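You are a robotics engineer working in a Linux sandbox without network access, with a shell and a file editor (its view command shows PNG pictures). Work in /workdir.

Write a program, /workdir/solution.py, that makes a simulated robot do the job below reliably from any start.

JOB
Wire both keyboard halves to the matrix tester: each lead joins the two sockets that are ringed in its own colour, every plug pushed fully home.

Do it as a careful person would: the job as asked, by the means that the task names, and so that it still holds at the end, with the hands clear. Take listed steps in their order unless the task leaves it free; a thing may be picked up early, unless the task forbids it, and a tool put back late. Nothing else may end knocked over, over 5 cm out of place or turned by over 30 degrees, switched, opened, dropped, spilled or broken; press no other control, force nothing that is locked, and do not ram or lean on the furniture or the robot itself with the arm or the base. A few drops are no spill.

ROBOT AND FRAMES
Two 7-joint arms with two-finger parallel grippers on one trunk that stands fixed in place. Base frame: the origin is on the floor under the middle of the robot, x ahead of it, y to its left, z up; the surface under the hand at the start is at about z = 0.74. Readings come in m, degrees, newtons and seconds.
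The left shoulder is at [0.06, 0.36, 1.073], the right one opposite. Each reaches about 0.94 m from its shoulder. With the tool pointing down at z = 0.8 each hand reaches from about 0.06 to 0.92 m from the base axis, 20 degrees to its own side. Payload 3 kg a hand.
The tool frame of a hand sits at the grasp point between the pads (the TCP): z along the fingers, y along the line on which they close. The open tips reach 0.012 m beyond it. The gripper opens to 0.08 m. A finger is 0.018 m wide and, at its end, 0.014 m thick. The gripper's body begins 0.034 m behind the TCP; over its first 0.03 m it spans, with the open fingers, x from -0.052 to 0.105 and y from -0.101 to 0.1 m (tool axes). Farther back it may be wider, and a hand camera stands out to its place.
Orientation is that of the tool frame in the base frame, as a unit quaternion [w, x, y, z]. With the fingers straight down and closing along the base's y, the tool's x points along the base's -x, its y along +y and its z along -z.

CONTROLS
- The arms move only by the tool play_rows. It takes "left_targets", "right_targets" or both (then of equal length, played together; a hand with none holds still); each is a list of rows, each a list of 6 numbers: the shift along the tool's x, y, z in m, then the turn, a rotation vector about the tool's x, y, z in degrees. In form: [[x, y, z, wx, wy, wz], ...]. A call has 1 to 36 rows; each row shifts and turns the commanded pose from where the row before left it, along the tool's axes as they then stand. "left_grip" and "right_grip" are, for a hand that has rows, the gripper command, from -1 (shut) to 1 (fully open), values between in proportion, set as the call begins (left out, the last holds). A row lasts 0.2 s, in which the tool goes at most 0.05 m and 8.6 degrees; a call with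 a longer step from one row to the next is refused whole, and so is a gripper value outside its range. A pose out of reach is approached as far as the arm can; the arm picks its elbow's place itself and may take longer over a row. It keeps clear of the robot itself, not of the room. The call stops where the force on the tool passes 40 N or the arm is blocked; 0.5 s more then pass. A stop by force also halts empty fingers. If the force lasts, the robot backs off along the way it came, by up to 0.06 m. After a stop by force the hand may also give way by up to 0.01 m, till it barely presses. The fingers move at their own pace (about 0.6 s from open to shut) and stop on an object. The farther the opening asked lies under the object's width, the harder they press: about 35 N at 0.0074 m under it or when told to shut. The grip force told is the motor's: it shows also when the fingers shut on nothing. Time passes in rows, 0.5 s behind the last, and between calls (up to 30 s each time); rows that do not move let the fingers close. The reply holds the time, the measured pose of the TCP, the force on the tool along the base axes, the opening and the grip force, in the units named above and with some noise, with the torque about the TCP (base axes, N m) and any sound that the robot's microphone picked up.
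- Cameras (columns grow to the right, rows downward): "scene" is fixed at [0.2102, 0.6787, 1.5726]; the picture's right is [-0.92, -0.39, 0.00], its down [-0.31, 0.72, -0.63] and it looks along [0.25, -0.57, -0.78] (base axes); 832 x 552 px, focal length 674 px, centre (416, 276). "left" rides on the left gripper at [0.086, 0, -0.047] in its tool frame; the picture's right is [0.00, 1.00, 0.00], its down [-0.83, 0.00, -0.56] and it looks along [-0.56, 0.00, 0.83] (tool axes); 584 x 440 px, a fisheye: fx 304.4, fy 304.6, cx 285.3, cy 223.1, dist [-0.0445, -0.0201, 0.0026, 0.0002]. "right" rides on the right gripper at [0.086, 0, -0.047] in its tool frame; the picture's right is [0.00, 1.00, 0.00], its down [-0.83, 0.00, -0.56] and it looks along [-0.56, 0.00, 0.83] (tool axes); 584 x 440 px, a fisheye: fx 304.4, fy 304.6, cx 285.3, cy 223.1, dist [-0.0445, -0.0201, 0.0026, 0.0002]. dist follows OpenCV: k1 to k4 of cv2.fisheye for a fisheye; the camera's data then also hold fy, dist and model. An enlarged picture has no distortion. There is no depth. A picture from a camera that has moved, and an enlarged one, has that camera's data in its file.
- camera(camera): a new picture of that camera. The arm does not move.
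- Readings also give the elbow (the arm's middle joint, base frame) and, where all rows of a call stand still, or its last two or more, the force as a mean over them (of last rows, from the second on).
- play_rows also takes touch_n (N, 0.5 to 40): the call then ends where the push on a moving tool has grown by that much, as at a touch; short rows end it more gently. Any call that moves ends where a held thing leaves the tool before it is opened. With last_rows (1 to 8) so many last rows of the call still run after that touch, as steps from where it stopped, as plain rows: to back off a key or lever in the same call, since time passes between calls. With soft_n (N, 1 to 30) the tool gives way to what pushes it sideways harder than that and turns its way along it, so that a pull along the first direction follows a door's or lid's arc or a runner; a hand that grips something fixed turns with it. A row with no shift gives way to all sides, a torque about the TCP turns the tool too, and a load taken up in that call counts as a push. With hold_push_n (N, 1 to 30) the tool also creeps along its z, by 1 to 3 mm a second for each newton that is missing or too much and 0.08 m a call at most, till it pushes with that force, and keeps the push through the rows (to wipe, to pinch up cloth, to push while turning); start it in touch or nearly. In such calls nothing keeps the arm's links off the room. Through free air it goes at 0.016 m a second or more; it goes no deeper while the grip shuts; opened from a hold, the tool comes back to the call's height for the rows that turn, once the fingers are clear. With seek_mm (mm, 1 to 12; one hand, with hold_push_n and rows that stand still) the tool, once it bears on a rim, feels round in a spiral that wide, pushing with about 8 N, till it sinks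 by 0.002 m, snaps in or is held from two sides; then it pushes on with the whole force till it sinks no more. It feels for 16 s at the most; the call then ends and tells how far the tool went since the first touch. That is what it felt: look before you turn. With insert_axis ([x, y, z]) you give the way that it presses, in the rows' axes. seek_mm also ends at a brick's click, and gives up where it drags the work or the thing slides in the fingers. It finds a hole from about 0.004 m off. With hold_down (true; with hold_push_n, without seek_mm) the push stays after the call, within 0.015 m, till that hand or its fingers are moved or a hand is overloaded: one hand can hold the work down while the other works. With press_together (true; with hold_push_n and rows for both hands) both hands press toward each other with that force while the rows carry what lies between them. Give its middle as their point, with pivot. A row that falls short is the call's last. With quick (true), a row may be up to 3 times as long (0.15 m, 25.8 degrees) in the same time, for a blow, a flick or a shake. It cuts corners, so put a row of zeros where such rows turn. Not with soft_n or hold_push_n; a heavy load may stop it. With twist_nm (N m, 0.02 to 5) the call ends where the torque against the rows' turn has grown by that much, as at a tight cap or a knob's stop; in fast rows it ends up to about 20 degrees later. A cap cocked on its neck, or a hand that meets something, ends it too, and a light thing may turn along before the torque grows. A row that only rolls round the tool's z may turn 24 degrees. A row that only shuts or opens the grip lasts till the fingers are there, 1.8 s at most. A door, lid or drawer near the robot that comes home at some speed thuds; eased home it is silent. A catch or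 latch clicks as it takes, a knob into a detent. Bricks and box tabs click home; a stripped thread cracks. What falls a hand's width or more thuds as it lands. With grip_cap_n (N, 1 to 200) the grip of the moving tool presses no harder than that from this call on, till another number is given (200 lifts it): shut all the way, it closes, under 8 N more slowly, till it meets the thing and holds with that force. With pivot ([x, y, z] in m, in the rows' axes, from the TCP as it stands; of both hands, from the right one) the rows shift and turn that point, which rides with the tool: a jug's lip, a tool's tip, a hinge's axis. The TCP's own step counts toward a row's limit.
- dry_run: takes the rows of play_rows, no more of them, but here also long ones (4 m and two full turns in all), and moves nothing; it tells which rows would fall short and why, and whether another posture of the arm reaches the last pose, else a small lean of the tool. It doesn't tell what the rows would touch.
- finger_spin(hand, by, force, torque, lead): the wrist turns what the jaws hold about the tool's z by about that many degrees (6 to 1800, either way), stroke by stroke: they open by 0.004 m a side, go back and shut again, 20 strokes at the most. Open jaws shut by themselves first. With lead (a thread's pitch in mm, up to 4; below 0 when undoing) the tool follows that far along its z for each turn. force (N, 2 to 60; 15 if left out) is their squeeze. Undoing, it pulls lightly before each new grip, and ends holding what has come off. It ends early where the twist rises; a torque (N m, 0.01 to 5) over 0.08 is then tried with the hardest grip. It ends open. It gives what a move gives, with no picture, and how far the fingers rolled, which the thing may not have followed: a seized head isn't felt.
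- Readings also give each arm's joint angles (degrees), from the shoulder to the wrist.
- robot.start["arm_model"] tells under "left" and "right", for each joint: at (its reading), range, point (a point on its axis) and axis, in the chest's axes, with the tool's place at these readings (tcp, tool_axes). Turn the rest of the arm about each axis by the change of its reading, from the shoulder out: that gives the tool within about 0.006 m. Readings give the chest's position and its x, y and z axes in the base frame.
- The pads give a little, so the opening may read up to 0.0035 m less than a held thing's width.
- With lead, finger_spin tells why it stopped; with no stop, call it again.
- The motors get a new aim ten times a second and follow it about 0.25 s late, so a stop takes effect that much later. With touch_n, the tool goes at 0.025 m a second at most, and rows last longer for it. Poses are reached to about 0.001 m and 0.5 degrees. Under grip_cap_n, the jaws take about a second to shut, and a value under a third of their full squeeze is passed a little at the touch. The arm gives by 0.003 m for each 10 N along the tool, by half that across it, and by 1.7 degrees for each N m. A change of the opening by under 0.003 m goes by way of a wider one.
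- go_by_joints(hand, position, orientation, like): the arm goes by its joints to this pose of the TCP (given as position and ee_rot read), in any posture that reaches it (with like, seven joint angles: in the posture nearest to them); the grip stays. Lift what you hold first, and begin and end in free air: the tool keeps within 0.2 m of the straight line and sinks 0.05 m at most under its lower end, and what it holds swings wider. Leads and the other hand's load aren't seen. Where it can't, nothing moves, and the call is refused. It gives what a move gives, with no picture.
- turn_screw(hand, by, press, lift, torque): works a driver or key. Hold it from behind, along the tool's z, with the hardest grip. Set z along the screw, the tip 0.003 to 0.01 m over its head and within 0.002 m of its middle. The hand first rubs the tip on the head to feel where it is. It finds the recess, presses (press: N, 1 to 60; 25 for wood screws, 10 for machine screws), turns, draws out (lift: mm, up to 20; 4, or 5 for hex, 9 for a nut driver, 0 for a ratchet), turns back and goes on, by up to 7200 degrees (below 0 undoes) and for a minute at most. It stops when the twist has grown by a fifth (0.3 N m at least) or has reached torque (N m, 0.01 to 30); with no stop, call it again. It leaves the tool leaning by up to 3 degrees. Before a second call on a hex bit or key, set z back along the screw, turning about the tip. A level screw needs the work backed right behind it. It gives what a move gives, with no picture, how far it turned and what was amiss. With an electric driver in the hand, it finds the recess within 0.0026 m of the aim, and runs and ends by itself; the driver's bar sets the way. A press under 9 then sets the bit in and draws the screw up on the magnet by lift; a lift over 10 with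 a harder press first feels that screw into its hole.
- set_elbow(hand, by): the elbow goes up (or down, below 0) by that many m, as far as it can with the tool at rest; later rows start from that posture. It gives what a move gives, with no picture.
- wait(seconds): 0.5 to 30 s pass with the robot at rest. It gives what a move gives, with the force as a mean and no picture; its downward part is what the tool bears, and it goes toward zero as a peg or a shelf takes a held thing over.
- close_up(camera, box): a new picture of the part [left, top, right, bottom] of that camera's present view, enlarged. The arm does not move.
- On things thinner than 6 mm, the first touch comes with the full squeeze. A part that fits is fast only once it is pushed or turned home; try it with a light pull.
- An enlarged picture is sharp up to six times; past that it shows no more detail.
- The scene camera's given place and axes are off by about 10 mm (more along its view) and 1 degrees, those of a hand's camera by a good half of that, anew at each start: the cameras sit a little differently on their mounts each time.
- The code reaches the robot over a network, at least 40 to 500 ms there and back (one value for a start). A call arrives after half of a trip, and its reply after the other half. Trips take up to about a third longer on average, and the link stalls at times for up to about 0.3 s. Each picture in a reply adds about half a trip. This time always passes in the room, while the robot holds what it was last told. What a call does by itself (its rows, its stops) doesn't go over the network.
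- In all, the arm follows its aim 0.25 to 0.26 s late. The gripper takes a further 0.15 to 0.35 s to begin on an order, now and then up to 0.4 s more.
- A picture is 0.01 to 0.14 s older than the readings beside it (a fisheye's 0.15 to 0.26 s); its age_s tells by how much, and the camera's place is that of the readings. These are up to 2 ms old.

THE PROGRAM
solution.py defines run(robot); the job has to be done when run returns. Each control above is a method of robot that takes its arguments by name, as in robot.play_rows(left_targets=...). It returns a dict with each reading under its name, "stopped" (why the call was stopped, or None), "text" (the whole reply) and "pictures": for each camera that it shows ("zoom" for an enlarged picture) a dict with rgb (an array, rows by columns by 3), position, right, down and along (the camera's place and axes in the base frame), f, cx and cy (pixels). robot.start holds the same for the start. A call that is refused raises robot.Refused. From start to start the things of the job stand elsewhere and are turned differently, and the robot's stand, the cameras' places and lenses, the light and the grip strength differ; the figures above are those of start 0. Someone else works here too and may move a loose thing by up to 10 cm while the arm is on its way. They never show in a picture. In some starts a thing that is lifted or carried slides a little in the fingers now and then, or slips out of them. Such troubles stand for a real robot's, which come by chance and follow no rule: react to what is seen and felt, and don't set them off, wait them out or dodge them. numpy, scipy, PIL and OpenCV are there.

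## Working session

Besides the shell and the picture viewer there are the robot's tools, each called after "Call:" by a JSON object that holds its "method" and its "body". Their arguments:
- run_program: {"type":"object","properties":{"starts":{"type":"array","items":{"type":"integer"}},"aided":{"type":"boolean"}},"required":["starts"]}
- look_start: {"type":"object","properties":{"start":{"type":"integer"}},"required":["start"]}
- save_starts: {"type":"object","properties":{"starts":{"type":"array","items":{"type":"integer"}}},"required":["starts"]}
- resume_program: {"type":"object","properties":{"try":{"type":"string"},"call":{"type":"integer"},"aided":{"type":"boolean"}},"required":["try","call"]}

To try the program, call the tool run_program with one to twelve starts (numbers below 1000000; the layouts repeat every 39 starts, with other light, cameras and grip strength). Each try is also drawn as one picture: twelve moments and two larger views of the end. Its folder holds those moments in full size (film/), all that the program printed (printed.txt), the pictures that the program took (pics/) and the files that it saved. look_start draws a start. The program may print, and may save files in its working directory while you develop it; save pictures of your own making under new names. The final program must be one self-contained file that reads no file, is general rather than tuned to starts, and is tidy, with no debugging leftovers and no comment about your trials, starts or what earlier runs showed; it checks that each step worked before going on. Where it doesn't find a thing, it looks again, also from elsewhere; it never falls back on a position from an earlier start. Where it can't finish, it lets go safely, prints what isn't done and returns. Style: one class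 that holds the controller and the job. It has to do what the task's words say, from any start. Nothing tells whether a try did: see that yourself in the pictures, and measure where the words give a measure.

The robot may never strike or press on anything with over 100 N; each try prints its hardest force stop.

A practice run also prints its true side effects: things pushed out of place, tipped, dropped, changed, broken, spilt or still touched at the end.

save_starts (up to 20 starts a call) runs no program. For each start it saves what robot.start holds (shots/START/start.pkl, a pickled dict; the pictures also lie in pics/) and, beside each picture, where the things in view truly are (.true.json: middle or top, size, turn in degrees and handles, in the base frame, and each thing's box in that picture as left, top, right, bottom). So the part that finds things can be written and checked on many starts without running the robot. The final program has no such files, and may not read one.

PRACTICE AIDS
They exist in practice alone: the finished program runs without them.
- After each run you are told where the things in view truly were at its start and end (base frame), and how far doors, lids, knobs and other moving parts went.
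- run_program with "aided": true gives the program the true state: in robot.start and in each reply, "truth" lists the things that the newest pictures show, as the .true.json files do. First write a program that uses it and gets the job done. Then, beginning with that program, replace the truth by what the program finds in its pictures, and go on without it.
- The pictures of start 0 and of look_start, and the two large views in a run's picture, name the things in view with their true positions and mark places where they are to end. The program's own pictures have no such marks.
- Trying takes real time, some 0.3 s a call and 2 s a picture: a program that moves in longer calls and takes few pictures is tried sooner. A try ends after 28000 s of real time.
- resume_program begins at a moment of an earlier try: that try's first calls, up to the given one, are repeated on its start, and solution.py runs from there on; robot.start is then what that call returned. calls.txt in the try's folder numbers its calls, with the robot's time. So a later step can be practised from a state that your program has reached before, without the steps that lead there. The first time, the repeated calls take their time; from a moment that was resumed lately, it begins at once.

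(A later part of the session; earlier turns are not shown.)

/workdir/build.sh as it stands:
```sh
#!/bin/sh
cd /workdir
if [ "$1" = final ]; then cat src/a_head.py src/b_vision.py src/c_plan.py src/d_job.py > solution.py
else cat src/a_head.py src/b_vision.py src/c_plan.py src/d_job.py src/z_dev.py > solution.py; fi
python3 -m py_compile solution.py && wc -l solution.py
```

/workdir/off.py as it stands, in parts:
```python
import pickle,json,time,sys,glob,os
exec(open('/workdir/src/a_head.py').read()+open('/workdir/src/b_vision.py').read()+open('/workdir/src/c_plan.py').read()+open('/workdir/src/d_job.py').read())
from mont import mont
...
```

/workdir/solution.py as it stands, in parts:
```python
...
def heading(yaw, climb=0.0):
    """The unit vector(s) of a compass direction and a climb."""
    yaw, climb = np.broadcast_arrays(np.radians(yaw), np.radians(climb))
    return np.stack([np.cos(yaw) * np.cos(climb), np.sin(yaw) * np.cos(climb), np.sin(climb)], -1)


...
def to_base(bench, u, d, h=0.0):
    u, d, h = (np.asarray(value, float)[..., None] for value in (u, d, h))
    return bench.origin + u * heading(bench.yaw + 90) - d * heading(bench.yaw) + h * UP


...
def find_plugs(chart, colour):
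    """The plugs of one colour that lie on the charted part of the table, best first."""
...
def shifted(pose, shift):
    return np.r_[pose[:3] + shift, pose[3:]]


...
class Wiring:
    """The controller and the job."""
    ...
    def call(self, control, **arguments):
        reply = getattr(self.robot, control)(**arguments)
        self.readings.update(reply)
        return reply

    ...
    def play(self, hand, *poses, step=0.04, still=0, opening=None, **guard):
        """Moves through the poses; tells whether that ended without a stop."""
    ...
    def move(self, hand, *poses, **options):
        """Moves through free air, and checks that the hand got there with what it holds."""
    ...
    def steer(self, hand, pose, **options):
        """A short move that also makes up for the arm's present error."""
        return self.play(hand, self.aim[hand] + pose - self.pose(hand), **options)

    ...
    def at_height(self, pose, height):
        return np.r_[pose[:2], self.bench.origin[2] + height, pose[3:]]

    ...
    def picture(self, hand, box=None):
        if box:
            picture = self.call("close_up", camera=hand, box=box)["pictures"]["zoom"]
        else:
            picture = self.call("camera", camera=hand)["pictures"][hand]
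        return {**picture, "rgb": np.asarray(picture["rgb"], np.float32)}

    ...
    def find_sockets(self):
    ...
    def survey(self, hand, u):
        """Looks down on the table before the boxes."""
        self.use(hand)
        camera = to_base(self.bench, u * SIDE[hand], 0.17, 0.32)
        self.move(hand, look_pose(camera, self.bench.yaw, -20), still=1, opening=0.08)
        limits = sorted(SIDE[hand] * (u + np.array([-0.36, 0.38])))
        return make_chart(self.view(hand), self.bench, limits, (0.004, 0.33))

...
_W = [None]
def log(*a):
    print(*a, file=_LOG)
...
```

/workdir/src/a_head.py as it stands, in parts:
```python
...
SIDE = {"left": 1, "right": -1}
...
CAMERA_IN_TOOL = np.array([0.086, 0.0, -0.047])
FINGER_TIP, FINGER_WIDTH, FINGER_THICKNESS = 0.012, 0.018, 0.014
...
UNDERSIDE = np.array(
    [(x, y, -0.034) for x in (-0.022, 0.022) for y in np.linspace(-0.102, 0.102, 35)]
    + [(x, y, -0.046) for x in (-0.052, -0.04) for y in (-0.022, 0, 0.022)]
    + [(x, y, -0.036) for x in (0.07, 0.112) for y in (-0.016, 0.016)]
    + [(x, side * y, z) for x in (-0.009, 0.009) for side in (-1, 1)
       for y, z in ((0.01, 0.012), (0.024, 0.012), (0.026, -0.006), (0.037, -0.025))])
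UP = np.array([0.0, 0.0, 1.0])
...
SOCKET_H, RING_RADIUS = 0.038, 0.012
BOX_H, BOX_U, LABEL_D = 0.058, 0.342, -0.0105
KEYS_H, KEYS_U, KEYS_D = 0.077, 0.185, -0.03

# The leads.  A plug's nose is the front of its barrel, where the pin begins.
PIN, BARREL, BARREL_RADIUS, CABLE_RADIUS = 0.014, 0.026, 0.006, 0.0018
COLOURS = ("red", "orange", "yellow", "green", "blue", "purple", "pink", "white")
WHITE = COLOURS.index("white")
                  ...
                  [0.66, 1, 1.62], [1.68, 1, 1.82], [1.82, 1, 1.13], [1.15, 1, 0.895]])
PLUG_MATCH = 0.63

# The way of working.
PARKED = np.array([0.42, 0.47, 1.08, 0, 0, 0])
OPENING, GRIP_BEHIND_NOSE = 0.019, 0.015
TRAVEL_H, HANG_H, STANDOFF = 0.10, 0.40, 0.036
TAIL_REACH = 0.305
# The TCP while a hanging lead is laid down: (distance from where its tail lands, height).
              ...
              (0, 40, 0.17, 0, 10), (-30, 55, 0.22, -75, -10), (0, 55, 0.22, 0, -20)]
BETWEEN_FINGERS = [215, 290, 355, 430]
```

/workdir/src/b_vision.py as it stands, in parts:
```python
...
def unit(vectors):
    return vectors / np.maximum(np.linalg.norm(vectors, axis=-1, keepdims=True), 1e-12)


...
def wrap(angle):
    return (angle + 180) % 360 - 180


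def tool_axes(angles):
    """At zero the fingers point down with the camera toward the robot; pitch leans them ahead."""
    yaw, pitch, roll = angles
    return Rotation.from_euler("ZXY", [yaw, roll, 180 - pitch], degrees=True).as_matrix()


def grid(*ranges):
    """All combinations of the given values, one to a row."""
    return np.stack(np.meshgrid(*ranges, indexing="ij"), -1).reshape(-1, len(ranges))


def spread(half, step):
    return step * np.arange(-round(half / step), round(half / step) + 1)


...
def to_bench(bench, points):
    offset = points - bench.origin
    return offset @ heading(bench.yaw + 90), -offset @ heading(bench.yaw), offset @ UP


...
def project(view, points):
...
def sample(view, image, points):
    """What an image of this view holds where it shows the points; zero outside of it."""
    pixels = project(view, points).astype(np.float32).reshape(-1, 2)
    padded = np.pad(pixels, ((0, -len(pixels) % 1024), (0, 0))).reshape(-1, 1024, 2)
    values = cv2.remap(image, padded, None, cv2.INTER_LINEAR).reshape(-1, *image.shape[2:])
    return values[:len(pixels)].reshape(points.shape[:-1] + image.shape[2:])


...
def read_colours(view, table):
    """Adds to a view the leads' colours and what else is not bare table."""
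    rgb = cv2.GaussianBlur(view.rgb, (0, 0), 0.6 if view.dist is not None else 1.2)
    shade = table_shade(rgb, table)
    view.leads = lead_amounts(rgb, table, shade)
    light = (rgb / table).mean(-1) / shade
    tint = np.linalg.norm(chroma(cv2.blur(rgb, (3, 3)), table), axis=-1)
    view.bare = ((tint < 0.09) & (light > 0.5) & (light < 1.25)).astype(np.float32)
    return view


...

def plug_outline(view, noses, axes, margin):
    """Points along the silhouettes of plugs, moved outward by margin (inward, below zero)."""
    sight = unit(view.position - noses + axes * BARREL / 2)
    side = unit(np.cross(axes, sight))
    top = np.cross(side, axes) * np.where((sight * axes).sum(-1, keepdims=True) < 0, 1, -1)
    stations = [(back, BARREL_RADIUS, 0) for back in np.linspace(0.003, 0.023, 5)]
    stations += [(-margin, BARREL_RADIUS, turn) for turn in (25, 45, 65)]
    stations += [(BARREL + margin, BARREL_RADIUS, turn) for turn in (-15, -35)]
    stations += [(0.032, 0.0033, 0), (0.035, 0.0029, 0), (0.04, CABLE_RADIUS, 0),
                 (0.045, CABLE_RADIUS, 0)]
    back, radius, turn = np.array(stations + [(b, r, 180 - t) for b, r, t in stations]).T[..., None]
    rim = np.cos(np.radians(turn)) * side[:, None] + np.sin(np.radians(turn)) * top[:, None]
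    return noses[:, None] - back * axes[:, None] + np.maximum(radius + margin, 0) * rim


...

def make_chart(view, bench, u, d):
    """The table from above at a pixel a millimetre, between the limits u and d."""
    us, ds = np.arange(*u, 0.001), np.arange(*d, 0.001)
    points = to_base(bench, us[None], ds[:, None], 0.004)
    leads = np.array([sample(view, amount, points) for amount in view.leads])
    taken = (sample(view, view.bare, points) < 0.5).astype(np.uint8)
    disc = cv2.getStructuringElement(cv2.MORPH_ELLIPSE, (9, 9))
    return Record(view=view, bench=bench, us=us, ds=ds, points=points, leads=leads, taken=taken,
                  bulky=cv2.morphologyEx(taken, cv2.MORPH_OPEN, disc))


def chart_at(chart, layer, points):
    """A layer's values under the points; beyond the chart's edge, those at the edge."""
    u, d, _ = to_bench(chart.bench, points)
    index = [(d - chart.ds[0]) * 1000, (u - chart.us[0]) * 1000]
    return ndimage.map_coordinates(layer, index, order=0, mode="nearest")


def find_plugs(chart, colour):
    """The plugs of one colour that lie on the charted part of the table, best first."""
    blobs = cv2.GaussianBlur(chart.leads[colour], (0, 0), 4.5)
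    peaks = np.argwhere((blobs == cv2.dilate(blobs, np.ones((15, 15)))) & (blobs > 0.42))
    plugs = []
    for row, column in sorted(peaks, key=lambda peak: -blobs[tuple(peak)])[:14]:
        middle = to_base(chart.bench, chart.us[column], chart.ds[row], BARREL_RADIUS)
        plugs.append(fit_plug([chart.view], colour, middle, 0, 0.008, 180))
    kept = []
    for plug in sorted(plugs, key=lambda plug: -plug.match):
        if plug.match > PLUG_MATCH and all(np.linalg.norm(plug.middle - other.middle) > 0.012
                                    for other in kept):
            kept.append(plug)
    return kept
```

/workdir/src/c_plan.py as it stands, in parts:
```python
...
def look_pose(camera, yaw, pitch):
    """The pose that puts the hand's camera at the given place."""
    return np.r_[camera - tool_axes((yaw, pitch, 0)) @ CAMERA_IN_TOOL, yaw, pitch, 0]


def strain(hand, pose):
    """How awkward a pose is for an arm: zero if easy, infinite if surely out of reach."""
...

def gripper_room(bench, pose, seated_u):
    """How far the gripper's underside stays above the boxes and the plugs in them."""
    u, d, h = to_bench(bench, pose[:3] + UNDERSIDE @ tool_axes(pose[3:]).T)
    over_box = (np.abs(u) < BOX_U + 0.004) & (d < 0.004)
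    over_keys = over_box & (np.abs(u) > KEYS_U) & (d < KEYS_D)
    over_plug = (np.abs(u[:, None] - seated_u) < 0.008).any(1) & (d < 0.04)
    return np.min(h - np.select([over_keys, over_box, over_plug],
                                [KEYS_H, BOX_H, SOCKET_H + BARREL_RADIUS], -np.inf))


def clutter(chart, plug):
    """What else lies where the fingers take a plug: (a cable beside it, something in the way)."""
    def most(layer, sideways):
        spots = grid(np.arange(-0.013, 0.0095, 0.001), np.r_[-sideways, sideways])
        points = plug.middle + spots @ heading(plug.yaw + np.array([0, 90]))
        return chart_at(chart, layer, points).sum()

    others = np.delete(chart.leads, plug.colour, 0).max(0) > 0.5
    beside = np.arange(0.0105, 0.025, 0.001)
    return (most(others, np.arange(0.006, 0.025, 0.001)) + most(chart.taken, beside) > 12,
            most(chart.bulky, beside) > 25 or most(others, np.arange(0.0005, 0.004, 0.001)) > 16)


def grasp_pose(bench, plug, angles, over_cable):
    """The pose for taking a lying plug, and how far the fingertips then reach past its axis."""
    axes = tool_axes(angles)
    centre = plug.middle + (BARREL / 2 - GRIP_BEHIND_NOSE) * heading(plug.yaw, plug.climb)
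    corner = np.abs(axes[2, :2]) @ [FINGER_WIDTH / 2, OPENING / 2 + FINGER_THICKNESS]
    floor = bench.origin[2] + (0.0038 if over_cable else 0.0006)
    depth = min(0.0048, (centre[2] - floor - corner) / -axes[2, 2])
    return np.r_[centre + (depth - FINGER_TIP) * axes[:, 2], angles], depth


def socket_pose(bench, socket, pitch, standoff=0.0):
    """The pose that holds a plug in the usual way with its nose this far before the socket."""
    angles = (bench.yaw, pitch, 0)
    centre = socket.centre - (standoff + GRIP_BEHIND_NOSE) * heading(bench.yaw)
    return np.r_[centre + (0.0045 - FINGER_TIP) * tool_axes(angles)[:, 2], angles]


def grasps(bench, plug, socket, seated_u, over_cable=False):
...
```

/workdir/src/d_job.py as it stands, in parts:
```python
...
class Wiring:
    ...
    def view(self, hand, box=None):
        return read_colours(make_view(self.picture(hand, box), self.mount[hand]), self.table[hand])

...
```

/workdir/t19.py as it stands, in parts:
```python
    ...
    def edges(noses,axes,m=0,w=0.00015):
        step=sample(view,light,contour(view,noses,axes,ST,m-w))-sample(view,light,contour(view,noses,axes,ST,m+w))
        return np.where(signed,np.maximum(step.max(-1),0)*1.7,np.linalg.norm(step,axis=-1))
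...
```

```bash
cd /workdir && sed -i 's/PARKED = np.array(\[0.42, 0.47, 1.08, 0, 0, 0\])/PARKED = np.array([0.40, 0.38, 1.08, 0, 0, 0])/' src/a_head.py && cat > exp.py <<'E'

def run(robot):
    w=Wiring(robot); w.find_sockets(); b=w.bench; h='right'
    def J(): log('      J',w.readings[h+'_elbow'],w.readings[h+'_joint angles'],w.readings['time_s'])
    ch=w.survey(h,0.2); J()
    def reset():
        j=np.array(w.readings[h+'_joint angles']); like=j.copy(); like[0]=j[0]+j[2]*np.cos(np.radians(j[1])); like[2]=0; like[4]=0
        r=w.call('go_by_joints',hand=h,position=w.readings[h+'_position'],orientation=w.readings[h+'_ee_rot'],like=like.tolist()); log(r['text'][:200]); J(); w.aim[h]=w.pose(h)
    reset()
    p=min(find_plugs(ch,4),key=lambda p:p.middle[1]); _W[0]=4
    pose=np.r_[p.middle+(BARREL_RADIUS+FINGER_TIP)*UP,b.yaw,0,0]
    w.move(h,w.at_height(pose,0.1),opening=0,still=1); w.picture(h); J()
    w.steer(h,shifted(pose,0.004*UP))
    w.steer(h,shifted(pose,-0.003*UP),step=0.001,touch_n=3); w.picture(h)
    for k in range(2):
        w.play(h,shifted(w.aim[h],0.035*heading(p.yaw)),step=0.006,hold_push_n=5); log(w.readings['text'][:300]); w.picture(h)
    w.aim[h]=w.pose(h)
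    w.move(h,w.at_height(w.aim[h],0.1)); w.picture(h)
    for d,pitch in ((0.03,10),(0.03,0),(0.25,10),(0.25,0)):
        w.play(h,np.r_[to_base(b,-0.44,d,0.1),-90,pitch,0],opening=OPENING)
        w.play(h,np.r_[to_base(b,-0.53,d,0.04),-90,pitch,0],step=0.01); J()
        w.play(h,np.r_[to_base(b,-0.44,d,0.1),-90,pitch,0])
    w.play(h,np.r_[to_base(b,-0.3,0.2,0.4),75,0,0]); w.play(h,np.r_[to_base(b,-0.02,0.05,0.1),0,10,0]); J()
    ch=w.survey(h,0.2); J(); reset()
E
./build.sh && cat exp.py >> solution.py
```

```text
912 solution.py
```

Call:
{"method": "run_program", "body": {"starts": [16], "aided": true}}

```text
start 16: the program ran to its end; ended at 110 s after 61 calls; force stops 2, the hardest at 40 N; side effects: none; picture: runs/010_start16/film.png
truly, at the start (base frame, m): red lead middle [0.667, 0.053, 0.744]; red plug middle [0.732, -0.11, 0.747], turned -64.0 degrees; red plug middle [0.62, 0.22, 0.746], turned 15.0 degrees; orange lead middle [0.563, 0.144, 0.744]; orange plug middle [0.61, -0.024, 0.746], turned 14.0 degrees; orange plug middle [0.505, 0.309, 0.746], turned 16.0 degrees; yellow lead middle [0.672, 0.181, 0.743]; yellow plug middle [0.657, 0.007, 0.746], turned -92.0 degrees; yellow plug middle [0.685, 0.355, 0.746], turned -5.0 degrees; green lead middle [0.55, 0.144, 0.743]; green plug middle [0.507, -0.02, 0.746], turned -4.0 degrees; green plug middle [0.587, 0.308, 0.746], turned 1.0 degrees; blue lead middle [0.708, -0.195, 0.742]; blue plug middle [0.715, -0.02, 0.746], turned 2.0 degrees; blue plug middle [0.717, -0.369, 0.746], turned 5.0 degrees; purple lead middle [0.505, -0.322, 0.743]
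truly, at the end (base frame, m): red lead middle [0.666, 0.052, 0.744]; red plug middle [0.731, -0.111, 0.746], turned -62.0 degrees; red plug middle [0.62, 0.22, 0.746], turned 15.0 degrees; orange lead middle [0.563, 0.144, 0.744]; orange plug middle [0.61, -0.024, 0.746], turned 14.0 degrees; orange plug middle [0.505, 0.309, 0.746], turned 16.0 degrees; yellow lead middle [0.672, 0.181, 0.743]; yellow plug middle [0.657, 0.007, 0.746], turned -92.0 degrees; yellow plug middle [0.685, 0.355, 0.746], turned -5.0 degrees; green lead middle [0.55, 0.144, 0.743]; green plug middle [0.507, -0.02, 0.746], turned -4.0 degrees; green plug middle [0.587, 0.308, 0.746], turned 1.0 degrees; blue lead middle [0.712, -0.198, 0.742]; blue plug middle [0.715, -0.023, 0.746], turned 2.0 degrees; blue plug middle [0.72, -0.373, 0.746], turned 1.0 degrees; purple lead middle [0.505, -0.322, 0.743]
```

```bash
cd /workdir && sed -n '/> survey/,$p' runs/010_start16/log.txt | cut -c1-330
```

```text
> survey right 0.2
  #31 t=60/119 r 4 rows (0.6689 -0.2486 0.9839 -0.1723 -19.9 0.3187) err [ 0.4  1.1 -2.3 -0.2  0.1  0.3] F [0.4, 0.1, 0.3] w 0.0801 right_grip=1.0  
  #32 camera {'camera': 'right'}
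      J [0.2846, -0.3305, 1.3076] [5.8, 29.2, 4.3, 87.8, 1.6, 82.6, 9.6] 60.3
  #33 go_by_joints {'hand': 'right', 'position': [0.6689, -0.2486, 0.9839], 'orientation': [-0.173, 0.001, 0.985, 0.003], 'like': [9.553564932260182, 29.2, 0.0, 87.8, 0.0, 82.6, 9.6]}
time_s: 62.2
left_position: [0.4035, 0.3794, 1.0824]
left_ee_rot: [0.0, 0.002, 1.0, 0.003]
left_force: [0.6, -0.1, -0.1]
left_wrist_torque: [0.0, -0.01, 0.05]
left_width: 0.0802
left_grip_force: 0.0
l
      J [0.2829, -0.3245, 1.3076] [7.7, 29.2, 1.9, 87.8, 2.6, 82.7, 8.8] 62.2
  #34 t=64/126 r 6 rows (0.7169 -0.3671 0.8423 -0.1145 0.1145 0.1147) err [ 0.1 -0.6  2.5 -0.1  0.1  0.1] F [0.0, -0.1, -0.6] w 0.0 right_grip=-1.0  
  #35 camera {'camera': 'right'}
     truth [([0.715, -0.02, 0.746], 90), ([0.717, -0.369, 0.746], 90)]
      J [0.312, -0.3606, 1.2791] [0.6, 35.8, -1.3, 102.6, 1.3, 41.5, -1.3] 64.2
  #36 t=65/129 r 2 rows (0.7163 -0.3658 0.7652 -0.1146 0.1146 0.0001) err [-0.3  0.1 -0.1 -0.3  0.2  0.1] F [0.0, 0.0, 0.3] w 0.0  
  #37 t=67/134 r 5 rows (0.7163 -0.3659 0.7638 0.0000 0.0000 0.0000) err [-0.8  0.7  2.9 -0.3  0.2  0.1] F [-0.2, -0.1, 0.5] w 0.0 touch_n=3 stopped in row 5 (right hand): the force on the tool changed by as much as was asked; the commanded pose now lies on the row's line, as far along as the tool got 
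  #38 camera {'camera': 'right'}
     truth [([0.715, -0.02, 0.746], 90), ([0.717, -0.37, 0.746], 90)]
  #39 t=69/139 r 6 rows (0.7180 -0.3793 0.7641 0.0001 0.1146 0.1146) err [-0.7 21.5  0.3  0.   0.1  0.1] F [0.5, -0.4, 1.4] w 0.0142 hold_push_n=5 stopped in row 4 (right hand): the force on the tool passed its limit at 40 N (the readings are from after the stop); the commanded pose is now the measured one 
time_s: 68.7
left_position: [0.4035, 0.3794, 1.0823]
left_ee_rot: [0.0, 0.002, 1.0, 0.003]
left_force: [-0.1, -0.1, 0.3]
left_wrist_torque: [-0.01, 0.02, -0.01]
left_width: 0.0802
left_grip_force: 0.1
left_joint angles: [-7.7, -37.7, 4.1, 152.1, 2.5, 65.5, -5.6]
left_elbow: [-0.066, 0.3371, 1.3743]

  #40 camera {'camera': 'right'}
     truth [([0.715, -0.021, 0.746], 90), ([0.719, -0.371, 0.746], 90)]
  #41 t=70/146 r 6 rows (0.7195 -0.3946 0.7639 0.0001 0.1146 0.1146) err [-0.9 19.6 -0.2  0.   0.   0. ] F [-0.1, -0.2, 0.7] w 0.0 hold_push_n=5 stopped in row 5 (right hand): the force on the tool passed its limit at 40 N (the readings are from after the stop); the commanded pose is now the measured one 
time_s: 70.3
left_position: [0.4035, 0.3794, 1.0824]
left_ee_rot: [0.0, 0.002, 1.0, 0.003]
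left_force: [0.2, 0.3, 0.2]
left_wrist_torque: [0.02, 0.03, 0.0]
left_width: 0.0802
left_grip_force: 0.0
left_joint angles: [-7.6, -37.7, 4.1, 152.1, 2.5, 65.5, -5.6]
left_elbow: [-0.066, 0.3371, 1.3743]
right
  #42 camera {'camera': 'right'}
     truth [([0.715, -0.023, 0.746], 90), ([0.72, -0.373, 0.746], 90)]
  #43 t=72/149 r 2 rows (0.7197 -0.3936 0.8392 0.0001 0.1146 0.1146) err [ 0.2  1.  -0.6  0.   0.   0. ] F [-0.1, 0.8, -0.1] w 0.0  
  #44 camera {'camera': 'right'}
     truth [([0.715, -0.023, 0.746], 90), ([0.72, -0.373, 0.746], 90)]
  #45 t=75/154 r 13 rows (0.7451 -0.4888 0.8395 -89.9 9.8 -0.2491) err [ 1.3  0.9 -0.3  0.1 -0.2 -0.2] F [-0.5, 1.1, 0.3] w 0.0188 right_grip=-0.525  
  #46 t=78/156 r 11 rows (0.7447 -0.5783 0.7796 -89.8 9.9 -0.1824) err [ 0.9  1.4 -0.2  0.2 -0.1 -0.2] F [-0.3, 0.2, -0.8] w 0.0188  
      J [0.3629, -0.3806, 1.1903] [2.5, 54.6, -22.9, 85.1, 13.4, 41.5, 68.7] 77.8
  #47 t=80/158 r 3 rows (0.7439 -0.4896 0.8394 -89.8 9.8 0.0599) err [ 0.1  0.1 -0.4  0.2 -0.2  0.1] F [0.6, 0.0, 0.0] w 0.0188  
  #48 t=81/158 r 2 rows (0.7442 -0.4891 0.8396 -89.6 -0.3228 0.3251) err [ 0.4  0.6 -0.2  0.4 -0.3  0.3] F [0.2, 1.1, 1.2] w 0.0188 right_grip=-0.525  
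  #49 t=84/161 r 11 rows (0.7460 -0.5790 0.7792 -89.7 -0.3232 0.3251) err [ 2.2  0.7 -0.6  0.3 -0.3  0.3] F [-0.3, -0.3, 0.1] w 0.0188  
      J [0.3624, -0.4077, 1.1909] [-4.0, 54.6, -17.5, 81.6, 20.2, 46.7, 61.2] 84.3
  #50 t=86/162 r 3 rows (0.7463 -0.4892 0.8388 -89.8 0.0000 0.0000) err [ 2.5  0.5 -1.   0.2  0.   0. ] F [0.2, -0.1, -0.3] w 0.0188  
  #51 t=88/163 r 6 rows (0.5247 -0.4914 0.8372 -89.6 9.6 0.3762) err [ 0.9 -1.6 -2.6  0.4 -0.4  0.4] F [0.1, 0.3, 0.3] w 0.0188 right_grip=-0.525  
  #52 t=90/166 r 11 rows (0.5251 -0.5788 0.7782 -89.9 9.8 0.2353) err [ 1.3  1.  -1.6  0.1 -0.2  0.2] F [0.7, -0.2, -0.1] w 0.0188  
      J [0.2833, -0.3787, 1.3121] [3.9, 29.8, -24.4, 135.2, 10.5, 14.3, 62.6] 90.4
  #53 t=92/168 r 3 rows (0.5239 -0.4882 0.8370 -90.1 9.9 0.1684) err [ 0.1  1.6 -2.8 -0.1 -0.1  0.2] F [0.2, 0.5, -0.6] w 0.0188  
  #54 t=93/169 r 2 rows (0.5244 -0.4887 0.8381 -89.9 -0.4049 0.0813) err [ 0.6  1.1 -1.7  0.1 -0.4  0.1] F [-0.6, 0.0, 0.3] w 0.0188 right_grip=-0.525  
  #55 t=96/170 r 11 rows (0.5255 -0.5797 0.7783 -89.9 -0.4049 0.0813) err [ 1.7  0.1 -1.5  0.1 -0.4  0.1] F [-0.3, -0.4, 0.2] w 0.0188  
      J [0.2814, -0.3964, 1.3107] [-2.5, 29.1, -19.6, 131.7, 26.0, 22.8, 46.0] 95.6
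  #56 t=98/172 r 3 rows (0.5241 -0.4905 0.8384 -89.8 -0.3239 0.1625) err [ 0.3 -0.7 -1.4  0.2 -0.3  0.2] F [0.3, 0.2, 0.6] w 0.0188  
  #57 t=103/176 r 21 rows (0.5744 -0.3508 1.1383 75.1 0.3911 0.1327) err [ 0.6 -1.1 -1.5  0.1  0.4  0.1] F [-0.1, 0.5, 0.5] w 0.0188  
  #58 t=105/179 r 11 rows (0.7225 -0.0708 0.8408 0.1142 10.0 -0.0100) err [-1.2 -1.1  1.   0.1 -0.  -0. ] F [-0.4, -0.1, 1.2] w 0.0188  
      J [0.2878, -0.2013, 1.2409] [39.8, 44.8, -18.1, 92.3, 13.6, 36.1, 17.2] 105.4
> survey right 0.2
  #59 t=108/180 r 7 rows (0.6680 -0.2501 0.9844 0.3584 -19.9 -0.0534) err [-0.5 -0.4 -1.8  0.3  0.1 -0.1] F [-0.2, -0.8, -0.9] w 0.0793 right_grip=1.0  
  #60 camera {'camera': 'right'}
     truth [([0.715, -0.023, 0.746], 90), ([0.72, -0.373, 0.746], 90)]
      J [0.2762, -0.2855, 1.3053] [26.4, 30.5, -21.4, 87.9, 12.6, 83.7, 1.8] 107.5
  #61 go_by_joints {'hand': 'right', 'position': [0.668, -0.2501, 0.9844], 'orientation': [-0.173, -0.003, 0.985, -0.001], 'like': [7.961135966551346, 30.5, 0.0, 87.9, 0.0, 83.7, 1.8]}
     truth [([0.715, -0.023, 0.746], 90), ([0.72, -0.373, 0.746], 90)]
time_s: 109.7
left_position: [0.4034, 0.3792, 1.0823]
left_ee_rot: [0.0, 0.002, 1.0, 0.002]
left_force: [0.5, 0.1, 1.1]
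left_wrist_torque: [0.03, 0.01, 0.0]
left_width: 0.0802
left_grip_force: 0.0
lef
      J [0.2792, -0.3183, 1.3108] [12.5, 29.0, -4.0, 88.0, 4.6, 82.9, 6.9] 109.7
```

```bash
cd /workdir && cp -r src src_v1 && python3 - <<'E'
import re
h=open('src/a_head.py').read()
h=h.replace('''BOX_H, BOX_U, LABEL_D = 0.058, 0.342, -0.0105
KEYS_H, KEYS_U, KEYS_D = 0.077, 0.185, -0.03
''','''BOX_H, BOX_U, LABEL_D = 0.058, 0.342, -0.0105
KEYS_H, KEYS_U, KEYS_D = 0.077, 0.185, -0.03
WALL_U = -0.595
''')
h=h.replace('''PIN, BARREL, BARREL_RADIUS, CABLE_RADIUS = 0.014, 0.026, 0.006, 0.0018
''','''PIN, BARREL, BARREL_RADIUS, CABLE_RADIUS = 0.014, 0.026, 0.0059, 0.0018
# A plug's edges as seen from behind: (distance behind the nose, radius, turn toward the camera).
FRONT_ARC = [(0.001, BARREL_RADIUS, turn) for turn in (15, 30, 45, 58, 70, 83)]
SLEEVE_FOOT = [(0.028, 0.0038, turn) for turn in (20, 40, 60, 80)]
REAR_OUTLINE = [(0.024, BARREL_RADIUS, 0), (0.0255, BARREL_RADIUS, 0), (0.026, BARREL_RADIUS, -12),
                (0.0325, 0.0032, 0), (0.034, 0.003, 0), (0.0355, 0.0028, 0)]
''')
h=h.replace('PLUG_MATCH = 0.63','PLUG_MATCH, HELD_MATCH = 0.63, 0.45')
h=h.replace('''CAMERA_IN_TOOL''','''STIFFNESS = 3300
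CAMERA_IN_TOOL''',1)
h=h.replace('''OPENING, GRIP_BEHIND_NOSE = 0.019, 0.015
''','''OPENING, GRIP_BEHIND_NOSE, SHORTEST_NOSE = 0.019, 0.016, 0.012
SHALLOWEST_GRIP, SOUND_GRIP = 0.001, 0.0045
''')
h=h.replace('TAIL_REACH = 0.305','LANDING_REACH, TAIL_REACH = 0.335, 0.282')
h=h.replace('BETWEEN_FINGERS = [215, 290, 355, 430]','''# Looks at the table: the camera's (u, d), with u counted toward the hand's own side.
TABLE_LOOKS = [(0.2, 0.17), (0.02, 0.21), (0.36, 0.13)]
# Parts of a hand camera's picture.
BETWEEN_FINGERS, FOUR_SOCKETS = [198, 245, 373, 420], [150, 85, 420, 265]''')
open('src/a_head.py','w').write(h)

v=open('src/b_vision.py').read()
a=v.index('def plug_outline'); b=v.index('def make_chart')
v=v[:a]+'''def plug_points(view, noses, axes, stations, margin):
    """The stations, each on either side of each plug, moved outward by margin."""
    sight = unit(view.position - noses + axes * BARREL / 2)
    side = unit(np.cross(axes, sight))
    top = np.cross(side, axes) * np.where((sight * axes).sum(-1, keepdims=True) < 0, 1, -1)
    back, radius, turn = np.array([(back, radius, either) for back, radius, turn in stations
                                   for either in (turn, 180 - turn)]).T[..., None]
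    rim = np.cos(np.radians(turn)) * side[:, None] + np.sin(np.radians(turn)) * top[:, None]
    return noses[:, None] - back * axes[:, None] + np.maximum(radius + margin, 0) * rim


def plug_match(view, colour, middles, axes, margin):
    """Near 1 where a plug of that colour fills the outline and ends at it."""
    def along_outline(margin):
        stations = [(back, BARREL_RADIUS, 0) for back in np.linspace(0.003, 0.023, 5)]
        stations += [(-margin, BARREL_RADIUS, turn) for turn in (25, 45, 65)]
        stations += [(BARREL + margin, BARREL_RADIUS, turn) for turn in (-15, -35)]
        stations += [(0.032, 0.0033, 0), (0.035, 0.0029, 0), (0.04, CABLE_RADIUS, 0),
                     (0.045, CABLE_RADIUS, 0)]
        points = plug_points(view, middles + axes * BARREL / 2, axes, stations, margin)
        return sample(view, view.leads[colour], points).mean(-1)

    return along_outline(-margin) - along_outline(margin)


def fit_plug(view, colour, middle, yaw, search, turn):
    """Fits a plug that lies on the table near the given middle of its barrel."""
    for half, step, half_turn, turn_step, margin in ((search, 0.002, turn, 10, 0.002),
                                                     (0.002, 0.001, 8, 4, 0.0015),
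                                                     (0.0008, 0.0004, 3, 1.5, 0.001)):
        tries = grid(spread(half, step), spread(half, step), [0], spread(half_turn, turn_step))
        scores = plug_match(view, colour, middle + tries[:, :3], heading(yaw + tries[:, 3]), margin)
        best = tries[scores.argmax()]
        middle, yaw = middle + best[:3], wrap(yaw + best[3])
    match = plug_match(view, colour, middle[None], heading([yaw]), 0.002)[0]
    return Record(colour=colour, middle=middle, yaw=yaw, match=match)


def edge_strength(view, noses, axes, margin, width):
    """How sharply a close view changes across each of a plug's edges, moved outward by margin."""
    inside, outside = (
        sample(view, view.light, plug_points(view, noses, axes, FRONT_ARC + SLEEVE_FOOT
                                             + REAR_OUTLINE, margin + offset))
        for offset in (-width, width))
    brighter = 1.7 * np.maximum((inside - outside).max(-1), 0)
    arcs = np.arange(brighter.shape[1]) < 2 * len(FRONT_ARC + SLEEVE_FOOT)
    return np.where(arcs, brighter, np.linalg.norm(inside - outside, axis=-1))


def fit_held(view, nose, axis):
    """Fits the plug between the fingers: first its two ends, then all of its edges."""
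    side = unit(np.cross(axis, UP))
    frame = np.array([axis, side, np.cross(side, axis)])
    doubt = np.array([0.004, 0.001, 0.002, 0.04, 0.2])

    def posed(x):
        return (nose + x[:3] @ frame)[None], unit(axis + x[3:] @ frame[1:])[None]

    def ends(noses, axes):
        return noses - np.array([FRONT_ARC[0], SLEEVE_FOOT[0]])[:, :1] * axes

    def pixels(x, margin=0.0):
        return project(view, plug_points(view, *posed(x), FRONT_ARC + SLEEVE_FOOT + REAR_OUTLINE,
                                         margin)[0])

    across = np.array([side, np.cross(side, unit(nose - view.position))])
    shifts = grid(spread(0.0016, 0.0002), spread(0.01, 0.00015)) @ across
    strength = edge_strength(view, nose + shifts, np.tile(axis, (len(shifts), 1)), 0, 0.00015)
    parts = np.split(np.sqrt(np.minimum(strength, 0.6)), [2 * len(FRONT_ARC)], axis=1)
    seen = project(view, ends(nose, axis) + shifts[[part.mean(1).argmax() for part in parts]])
    x = least_squares(lambda x: np.r_[(project(view, ends(*posed(x))) - seen).ravel(), x / doubt],
                      np.zeros(5), x_scale=doubt).x
    for reach in (0.0007, 0.0004):
        margins = spread(reach, 0.00004)
        strength = np.array([edge_strength(view, *posed(x), m, 0.0001)[0] for m in margins])
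        spots = np.array([pixels(x, margin) for margin in margins])
        seen = spots[strength.argmax(0), np.arange(spots.shape[1])]
        weight = np.clip(strength.max(0) / 0.12, 0, 1)
        normals = unit(spots[-1] - spots[0]) * weight[:, None] / 1.3
        result = least_squares(lambda x: np.r_[((pixels(x) - seen) * normals).sum(1), x / doubt],
                               x, loss="cauchy", x_scale=doubt)
        x = result.x
    return Record(nose=posed(x)[0][0], axis=posed(x)[1][0],
                  match=np.mean(weight * (np.abs(result.fun[:-5]) < 1.3)))


def seat_gap(view, socket, yaw):
    """How far the nose of the plug in a socket stands off from it; None if no plug is there."""
    tries = grid(np.arange(-0.002, PIN, 0.0002), spread(0.001, 0.00025))
    noses = socket.centre + tries @ heading(yaw + np.array([180, 90]))
    axes = np.tile(heading(yaw), (len(noses), 1))
    strength = edge_strength(view, noses, axes, 0, 0.0003)
    best = np.sqrt(np.minimum(strength, 0.6)).mean(1).argmax()
    body = noses[best] - np.arange(0.02, 0.034, 0.001)[:, None] * heading(yaw)
    return tries[best, 0] if sample(view, view.leads[socket.colour], body).mean() > 0.5 else None


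'''+v[b:]
v=v.replace("fit_plug([chart.view], colour","fit_plug(chart.view, colour")
v=v.replace('''        if plug.match > PLUG_MATCH and all(np.linalg.norm(plug.middle - other.middle) > 0.012
                                    for other in kept):''','''        if plug.match > PLUG_MATCH and all(np.linalg.norm(plug.middle - other.middle) > 0.012
                                           for other in kept):''')
v=v.replace('''    """Adds to a view the leads' colours and what else is not bare table."""
''','''    """Adds to a view the leads' colours, the bare table and the light on a scale of ratios."""
    view.light = np.log(cv2.GaussianBlur(view.rgb, (0, 0), 1) + 15)
''')
open('src/b_vision.py','w').write(v)

p=open('src/c_plan.py').read()
a=p.index('def gripper_room')
p=p[:a]+'''def gripper_room(bench, pose, seated_u):
    """How far the gripper can sink from a pose before it nears a box, a key or a seated plug."""
    u, d, h = to_bench(bench, pose[:3] + UNDERSIDE @ tool_axes(pose[3:]).T)
    over_box = (np.abs(u) < BOX_U + 0.003) & (d < 0.003)
    over_keys = over_box & (np.abs(u) > KEYS_U) & (d < KEYS_D)
    over_plug = (np.abs(u[:, None] - seated_u) < 0.008).any(1) & (d < 0.04)
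    tops = [np.inf, KEYS_H + 0.004, BOX_H + 0.0003, SOCKET_H + BARREL_RADIUS + 0.002]
    return np.min(h - np.select([u < WALL_U, over_keys, over_box, over_plug], tops, -np.inf))


def clutter(chart, plug):
    """What else lies where the fingers take a plug: (a cable beside it, something in the way)."""
    def most(layer, sideways):
        spots = grid(np.arange(-0.013, 0.0075, 0.001), np.r_[-sideways, sideways])
        points = plug.middle + spots @ heading(plug.yaw + np.array([0, 90]))
        return chart_at(chart, layer, points).sum()

    others = np.delete(chart.leads, plug.colour, 0).max(0) > 0.5
    beside = np.arange(0.0105, 0.025, 0.001)
    return (most(others, np.arange(0.006, 0.025, 0.001)) + most(chart.taken, beside) > 12,
            most(chart.bulky, beside) > 25 or most(others, np.arange(0.0005, 0.004, 0.001)) > 16)


def grasp_pose(bench, plug, angles, seated_u):
    """The lowest pose for taking a lying plug, and how far the fingertips reach past its axis."""
    axes = tool_axes(angles)
    centre = plug.middle + (BARREL / 2 - GRIP_BEHIND_NOSE) * heading(plug.yaw)
    corner = np.abs(axes[2, :2]) @ [FINGER_WIDTH / 2, OPENING / 2 + FINGER_THICKNESS]
    depth = (BARREL_RADIUS - corner) / -axes[2, 2]
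    pose = np.r_[centre + (depth - FINGER_TIP) * axes[:, 2], angles]
    lift = np.clip(-gripper_room(bench, pose, seated_u), 0, 1)
    return shifted(pose, lift * UP), depth - lift


def socket_pose(bench, socket, pitch, standoff=0.0):
    """The pose that holds a plug in the usual way with its nose this far before the socket."""
    angles = (bench.yaw, pitch, 0)
    centre = socket.centre - (standoff + GRIP_BEHIND_NOSE) * heading(bench.yaw)
    return np.r_[centre + (BARREL_RADIUS - FINGER_TIP) * tool_axes(angles)[:, 2], angles]


def holds(bench, socket):
    """The hands and pitches with which a plug can be pushed into a socket, each with a cost."""
    for hand, pitch in itertools.product(SIDE, (0, 5, 10, 14)):
        cost = (0.1 * pitch + 1.5 * (hand != socket.hand)
                + strain(hand, socket_pose(bench, socket, pitch, -0.004)))
        if cost < np.inf:
            yield Record(hand=hand, pitch=pitch, cost=cost)


def grasps(bench, plug, socket, seated_u):
    """The ways to take a lying plug to a socket.  Near a box the hand rolls away from it."""
    away = np.sign(wrap(plug.yaw - bench.yaw))
    for hold in holds(bench, socket):
        pose, depth = None, SHALLOWEST_GRIP
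        for roll in (0, 3, 6, 8, 9, 10, 11, 12):
            rolled = grasp_pose(bench, plug, (plug.yaw, hold.pitch, -away * roll), seated_u)
            if rolled[1] > depth:
                pose, depth = rolled
            elif pose is not None:
                break
        for turn in (-360, 0, 360) if pose is not None else ():
            turned = pose + [0, 0, 0, turn, 0, 0]
            cost = (hold.cost + strain(hold.hand, turned) + 1200 * max(SOUND_GRIP - depth, 0)
                    + 0.03 * max(abs(turned[3] - bench.yaw) - 150, 0))
            if cost < np.inf:
                yield Record(hand=hold.hand, pose=turned, plug=plug, socket=socket, cost=cost)


def cheapest(options):
    return min(options, key=lambda option: option.cost, default=None)


def best_landing(chart, socket, seated_u, shunned):
    """Where to lay the tail of a lead that goes into this socket first, with a cost."""
    bench = chart.bench
    others = (np.delete(chart.leads, socket.colour, 0).max(0) > 0.5).astype(np.uint8)
    own = cv2.dilate(chart.leads[socket.colour], np.ones((9, 9))) > 0.3
    to_cable = ndimage.distance_transform_edt(1 - others) / 1000
    to_bulk = ndimage.distance_transform_edt((chart.bulky == 0) | own) / 1000
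    start = to_base(bench, socket.u, STANDOFF + GRIP_BEHIND_NOSE, BARREL_RADIUS)
    side = np.sign(socket.mate.u - socket.u)
    best = Record(cost=np.inf)
    for yaw in bench.yaw + 180 - side * np.arange(30, 90, 2):
        landing = start + LANDING_REACH * heading(yaw)
        tail = start + TAIL_REACH * heading(yaw) - 0.015 * heading(bench.yaw)
        u, d, _ = to_bench(bench, landing)
        if abs(u) > BOX_U + 0.11 or not 0.07 < d < 0.26:
            continue
        around = tail + grid(*[spread(0.015, 0.0075)] * 2, [0])
        cost = (100 * np.maximum(0.032 - chart_at(chart, to_cable, around), 0).mean()
                + 400 * np.maximum(0.04 - chart_at(chart, to_bulk, around), 0).mean()
                + sum(60 * max(0.07 - np.linalg.norm(tail - spot), 0) for spot in shunned))
        for aside in (-0.015, 0.015) if cost < best.cost else ():
            plug = Record(middle=tail + aside * heading(bench.yaw), yaw=bench.yaw + side * 92)
            grasp = cheapest(grasps(bench, plug, socket.mate, seated_u))
            cost += min(grasp.cost, 10) / 2 if grasp else 6
        if cost < best.cost:
            best = Record(cost=cost, socket=socket, point=landing, tail=tail, yaw=wrap(yaw + 180))
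    return best
'''
open('src/c_plan.py','w').write(p)
E
python3 - <<'E'
exec(open('/workdir/src/a_head.py').read())
# sign of the roll that lifts the box side (+x) of the palm
for yaw in (90,-90):
    A=tool_axes((yaw,0,-np.sign(yaw)*10)); print(yaw,A[:,2])
E
```

```text
Traceback (most recent call last):
  File "<stdin>", line 4, in <module>
NameError: name 'tool_axes' is not defined
```

```bash
cd /workdir && ls src src_v1 && grep -n "^def " src/b_vision.py src/c_plan.py | cut -c1-110 && sed -n 17,75p src/a_head.py && python3 - <<'E'
exec(open('/workdir/src/a_head.py').read()+open('/workdir/src/b_vision.py').read())
for yaw in (90,-90):
    A=tool_axes((yaw,0,-np.sign(yaw)*10)); print(yaw,A[:,2])
E
```

```text
src:
a_head.py
b_vision.py
c_plan.py
d_job.py
z_dev.py

src_v1:
a_head.py
b_vision.py
c_plan.py
d_job.py
z_dev.py
src/b_vision.py:5:def unit(vectors):
src/b_vision.py:9:def heading(yaw, climb=0.0):
src/b_vision.py:15:def bearing(vector):
src/b_vision.py:19:def wrap(angle):
src/b_vision.py:23:def tool_axes(angles):
src/b_vision.py:29:def grid(*ranges):
src/b_vision.py:34:def spread(half, step):
src/b_vision.py:38:def to_base(bench, u, d, h=0.0):
src/b_vision.py:43:def to_bench(bench, points):
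src/b_vision.py:50:def make_view(picture, mount):
src/b_vision.py:61:def project(view, points):
src/b_vision.py:72:def sample(view, image, points):
src/b_vision.py:82:def chroma(rgb, table):
src/b_vision.py:91:def lead_amounts(rgb, table, shade):
src/b_vision.py:108:def table_shade(rgb, table):
src/b_vision.py:121:def read_colours(view, table):
src/b_vision.py:135:def find_bench(view):
src/b_vision.py:157:def fit_ring(view, centre, yaw, search):
src/b_vision.py:188:def calibrate(pictures, bench, socket_u):
src/b_vision.py:219:def plug_points(view, noses, axes, stations, margin):
src/b_vision.py:230:def plug_match(view, colour, middles, axes, margin):
src/b_vision.py:244:def fit_plug(view, colour, middle, yaw, search, turn):
src/b_vision.py:257:def edge_strength(view, noses, axes, margin, width):
src/b_vision.py:268:def fit_held(view, nose, axis):
src/b_vision.py:305:def seat_gap(view, socket, yaw):
src/b_vision.py:316:def make_chart(view, bench, u, d):
src/b_vision.py:327:def chart_at(chart, layer, points):
src/b_vision.py:334:def find_plugs(chart, colour):
src/c_plan.py:5:def make_rows(start, poses, step, turn=8.0):
src/c_plan.py:20:def shifted(pose, shift):
src/c_plan.py:24:def look_pose(camera, yaw, pitch):
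src/c_plan.py:29:def strain(hand, pose):
src/c_plan.py:42:def gripper_room(bench, pose, seated_u):
src/c_plan.py:52:def clutter(chart, plug):
src/c_plan.py:65:def grasp_pose(bench, plug, angles, seated_u):
src/c_plan.py:76:def socket_pose(bench, socket, pitch, standoff=0.0):
src/c_plan.py:83:def holds(bench, socket):
src/c_plan.py:92:def grasps(bench, plug, socket, seated_u):
src/c_plan.py:111:def cheapest(options):
src/c_plan.py:115:def best_landing(chart, socket, seated_u, shunned):

# The robot.
SIDE = {"left": 1, "right": -1}
SHOULDER = np.array([0.06, 0.36, 1.073])
WRIST_BACK, WRIST_ASIDE, SHORTEST_ARM, LONGEST_ARM = 0.207, 0.088, 0.22, 0.712
WRIST_MIDDLE, WRIST_RANGE = -45, 164
STIFFNESS = 3300
CAMERA_IN_TOOL = np.array([0.086, 0.0, -0.047])
FINGER_TIP, FINGER_WIDTH, FINGER_THICKNESS = 0.012, 0.018, 0.014
# Points on the palm, the block before it, the camera and the fingers, in the tool frame.
UNDERSIDE = np.array(
    [(x, y, -0.034) for x in (-0.022, 0.022) for y in np.linspace(-0.102, 0.102, 35)]
    + [(x, y, -0.046) for x in (-0.052, -0.04) for y in (-0.022, 0, 0.022)]
    + [(x, y, -0.036) for x in (0.07, 0.112) for y in (-0.016, 0.016)]
    + [(x, side * y, z) for x in (-0.009, 0.009) for side in (-1, 1)
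       for y, z in ((0.01, 0.012), (0.024, 0.012), (0.026, -0.006), (0.037, -0.025))])
UP = np.array([0.0, 0.0, 1.0])

# The tester and the two fixtures.
TABLE_Z = 0.74
SOCKET_U = np.array([315, 279, 243, 207, 129, 93, 57, 21,
                     -21, -57, -93, -129, -207, -243, -279, -315]) / 1000
SOCKET_H, RING_RADIUS = 0.038, 0.012
BOX_H, BOX_U, LABEL_D = 0.058, 0.342, -0.0105
KEYS_H, KEYS_U, KEYS_D = 0.077, 0.185, -0.03
WALL_U = -0.595

# The leads.  A plug's nose is the front of its barrel, where the pin begins.
PIN, BARREL, BARREL_RADIUS, CABLE_RADIUS = 0.014, 0.026, 0.0059, 0.0018
# A plug's edges as seen from behind: (distance behind the nose, radius, turn toward the camera).
FRONT_ARC = [(0.001, BARREL_RADIUS, turn) for turn in (15, 30, 45, 58, 70, 83)]
SLEEVE_FOOT = [(0.028, 0.0038, turn) for turn in (20, 40, 60, 80)]
REAR_OUTLINE = [(0.024, BARREL_RADIUS, 0), (0.0255, BARREL_RADIUS, 0), (0.026, BARREL_RADIUS, -12),
                (0.0325, 0.0032, 0), (0.034, 0.003, 0), (0.0355, 0.0028, 0)]
COLOURS = ("red", "orange", "yellow", "green", "blue", "purple", "pink", "white")
WHITE = COLOURS.index("white")
# Their (R, G, B) as multiples of the table's colour, up to brightness.
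TINTS = np.array([[3.0, 1, 0.9], [2.05, 1, 0.41], [1.34, 1, 0.27], [0.52, 1, 0.57],
                  [0.66, 1, 1.62], [1.68, 1, 1.82], [1.82, 1, 1.13], [1.15, 1, 0.895]])
PLUG_MATCH, HELD_MATCH = 0.63, 0.45

# The way of working.
PARKED = np.array([0.40, 0.38, 1.08, 0, 0, 0])
OPENING, GRIP_BEHIND_NOSE, SHORTEST_NOSE = 0.019, 0.016, 0.012
SHALLOWEST_GRIP, SOUND_GRIP = 0.001, 0.0045
TRAVEL_H, HANG_H, STANDOFF = 0.10, 0.40, 0.036
LANDING_REACH, TAIL_REACH = 0.335, 0.282
# The TCP while a hanging lead is laid down: (distance from where its tail lands, height).
LAYING = [(0.08, HANG_H), (0.12, 0.30), (0.20, 0.24), (0.27, 0.17), (0.32, 0.11)]
# Looks at the rings: the camera's (bearing, dip, distance) and the tool's (yaw, pitch).
RING_LOOKS = [(0, 45, 0.25, 0, 0), (30, 55, 0.22, 75, -10), (0, 35, 0.2, 0, 25),
              (0, 40, 0.17, 0, 10), (-30, 55, 0.22, -75, -10), (0, 55, 0.22, 0, -20)]
# Looks at the table: the camera's (u, d), with u counted toward the hand's own side.
TABLE_LOOKS = [(0.2, 0.17), (0.02, 0.21), (0.36, 0.13)]
# Parts of a hand camera's picture.
BETWEEN_FINGERS, FOUR_SOCKETS = [198, 245, 373, 420], [150, 85, 420, 265]
90 [ 1.73648178e-01  9.71445147e-17 -9.84807753e-01]
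-90 [ 1.73648178e-01 -9.71445147e-17 -9.84807753e-01]
```

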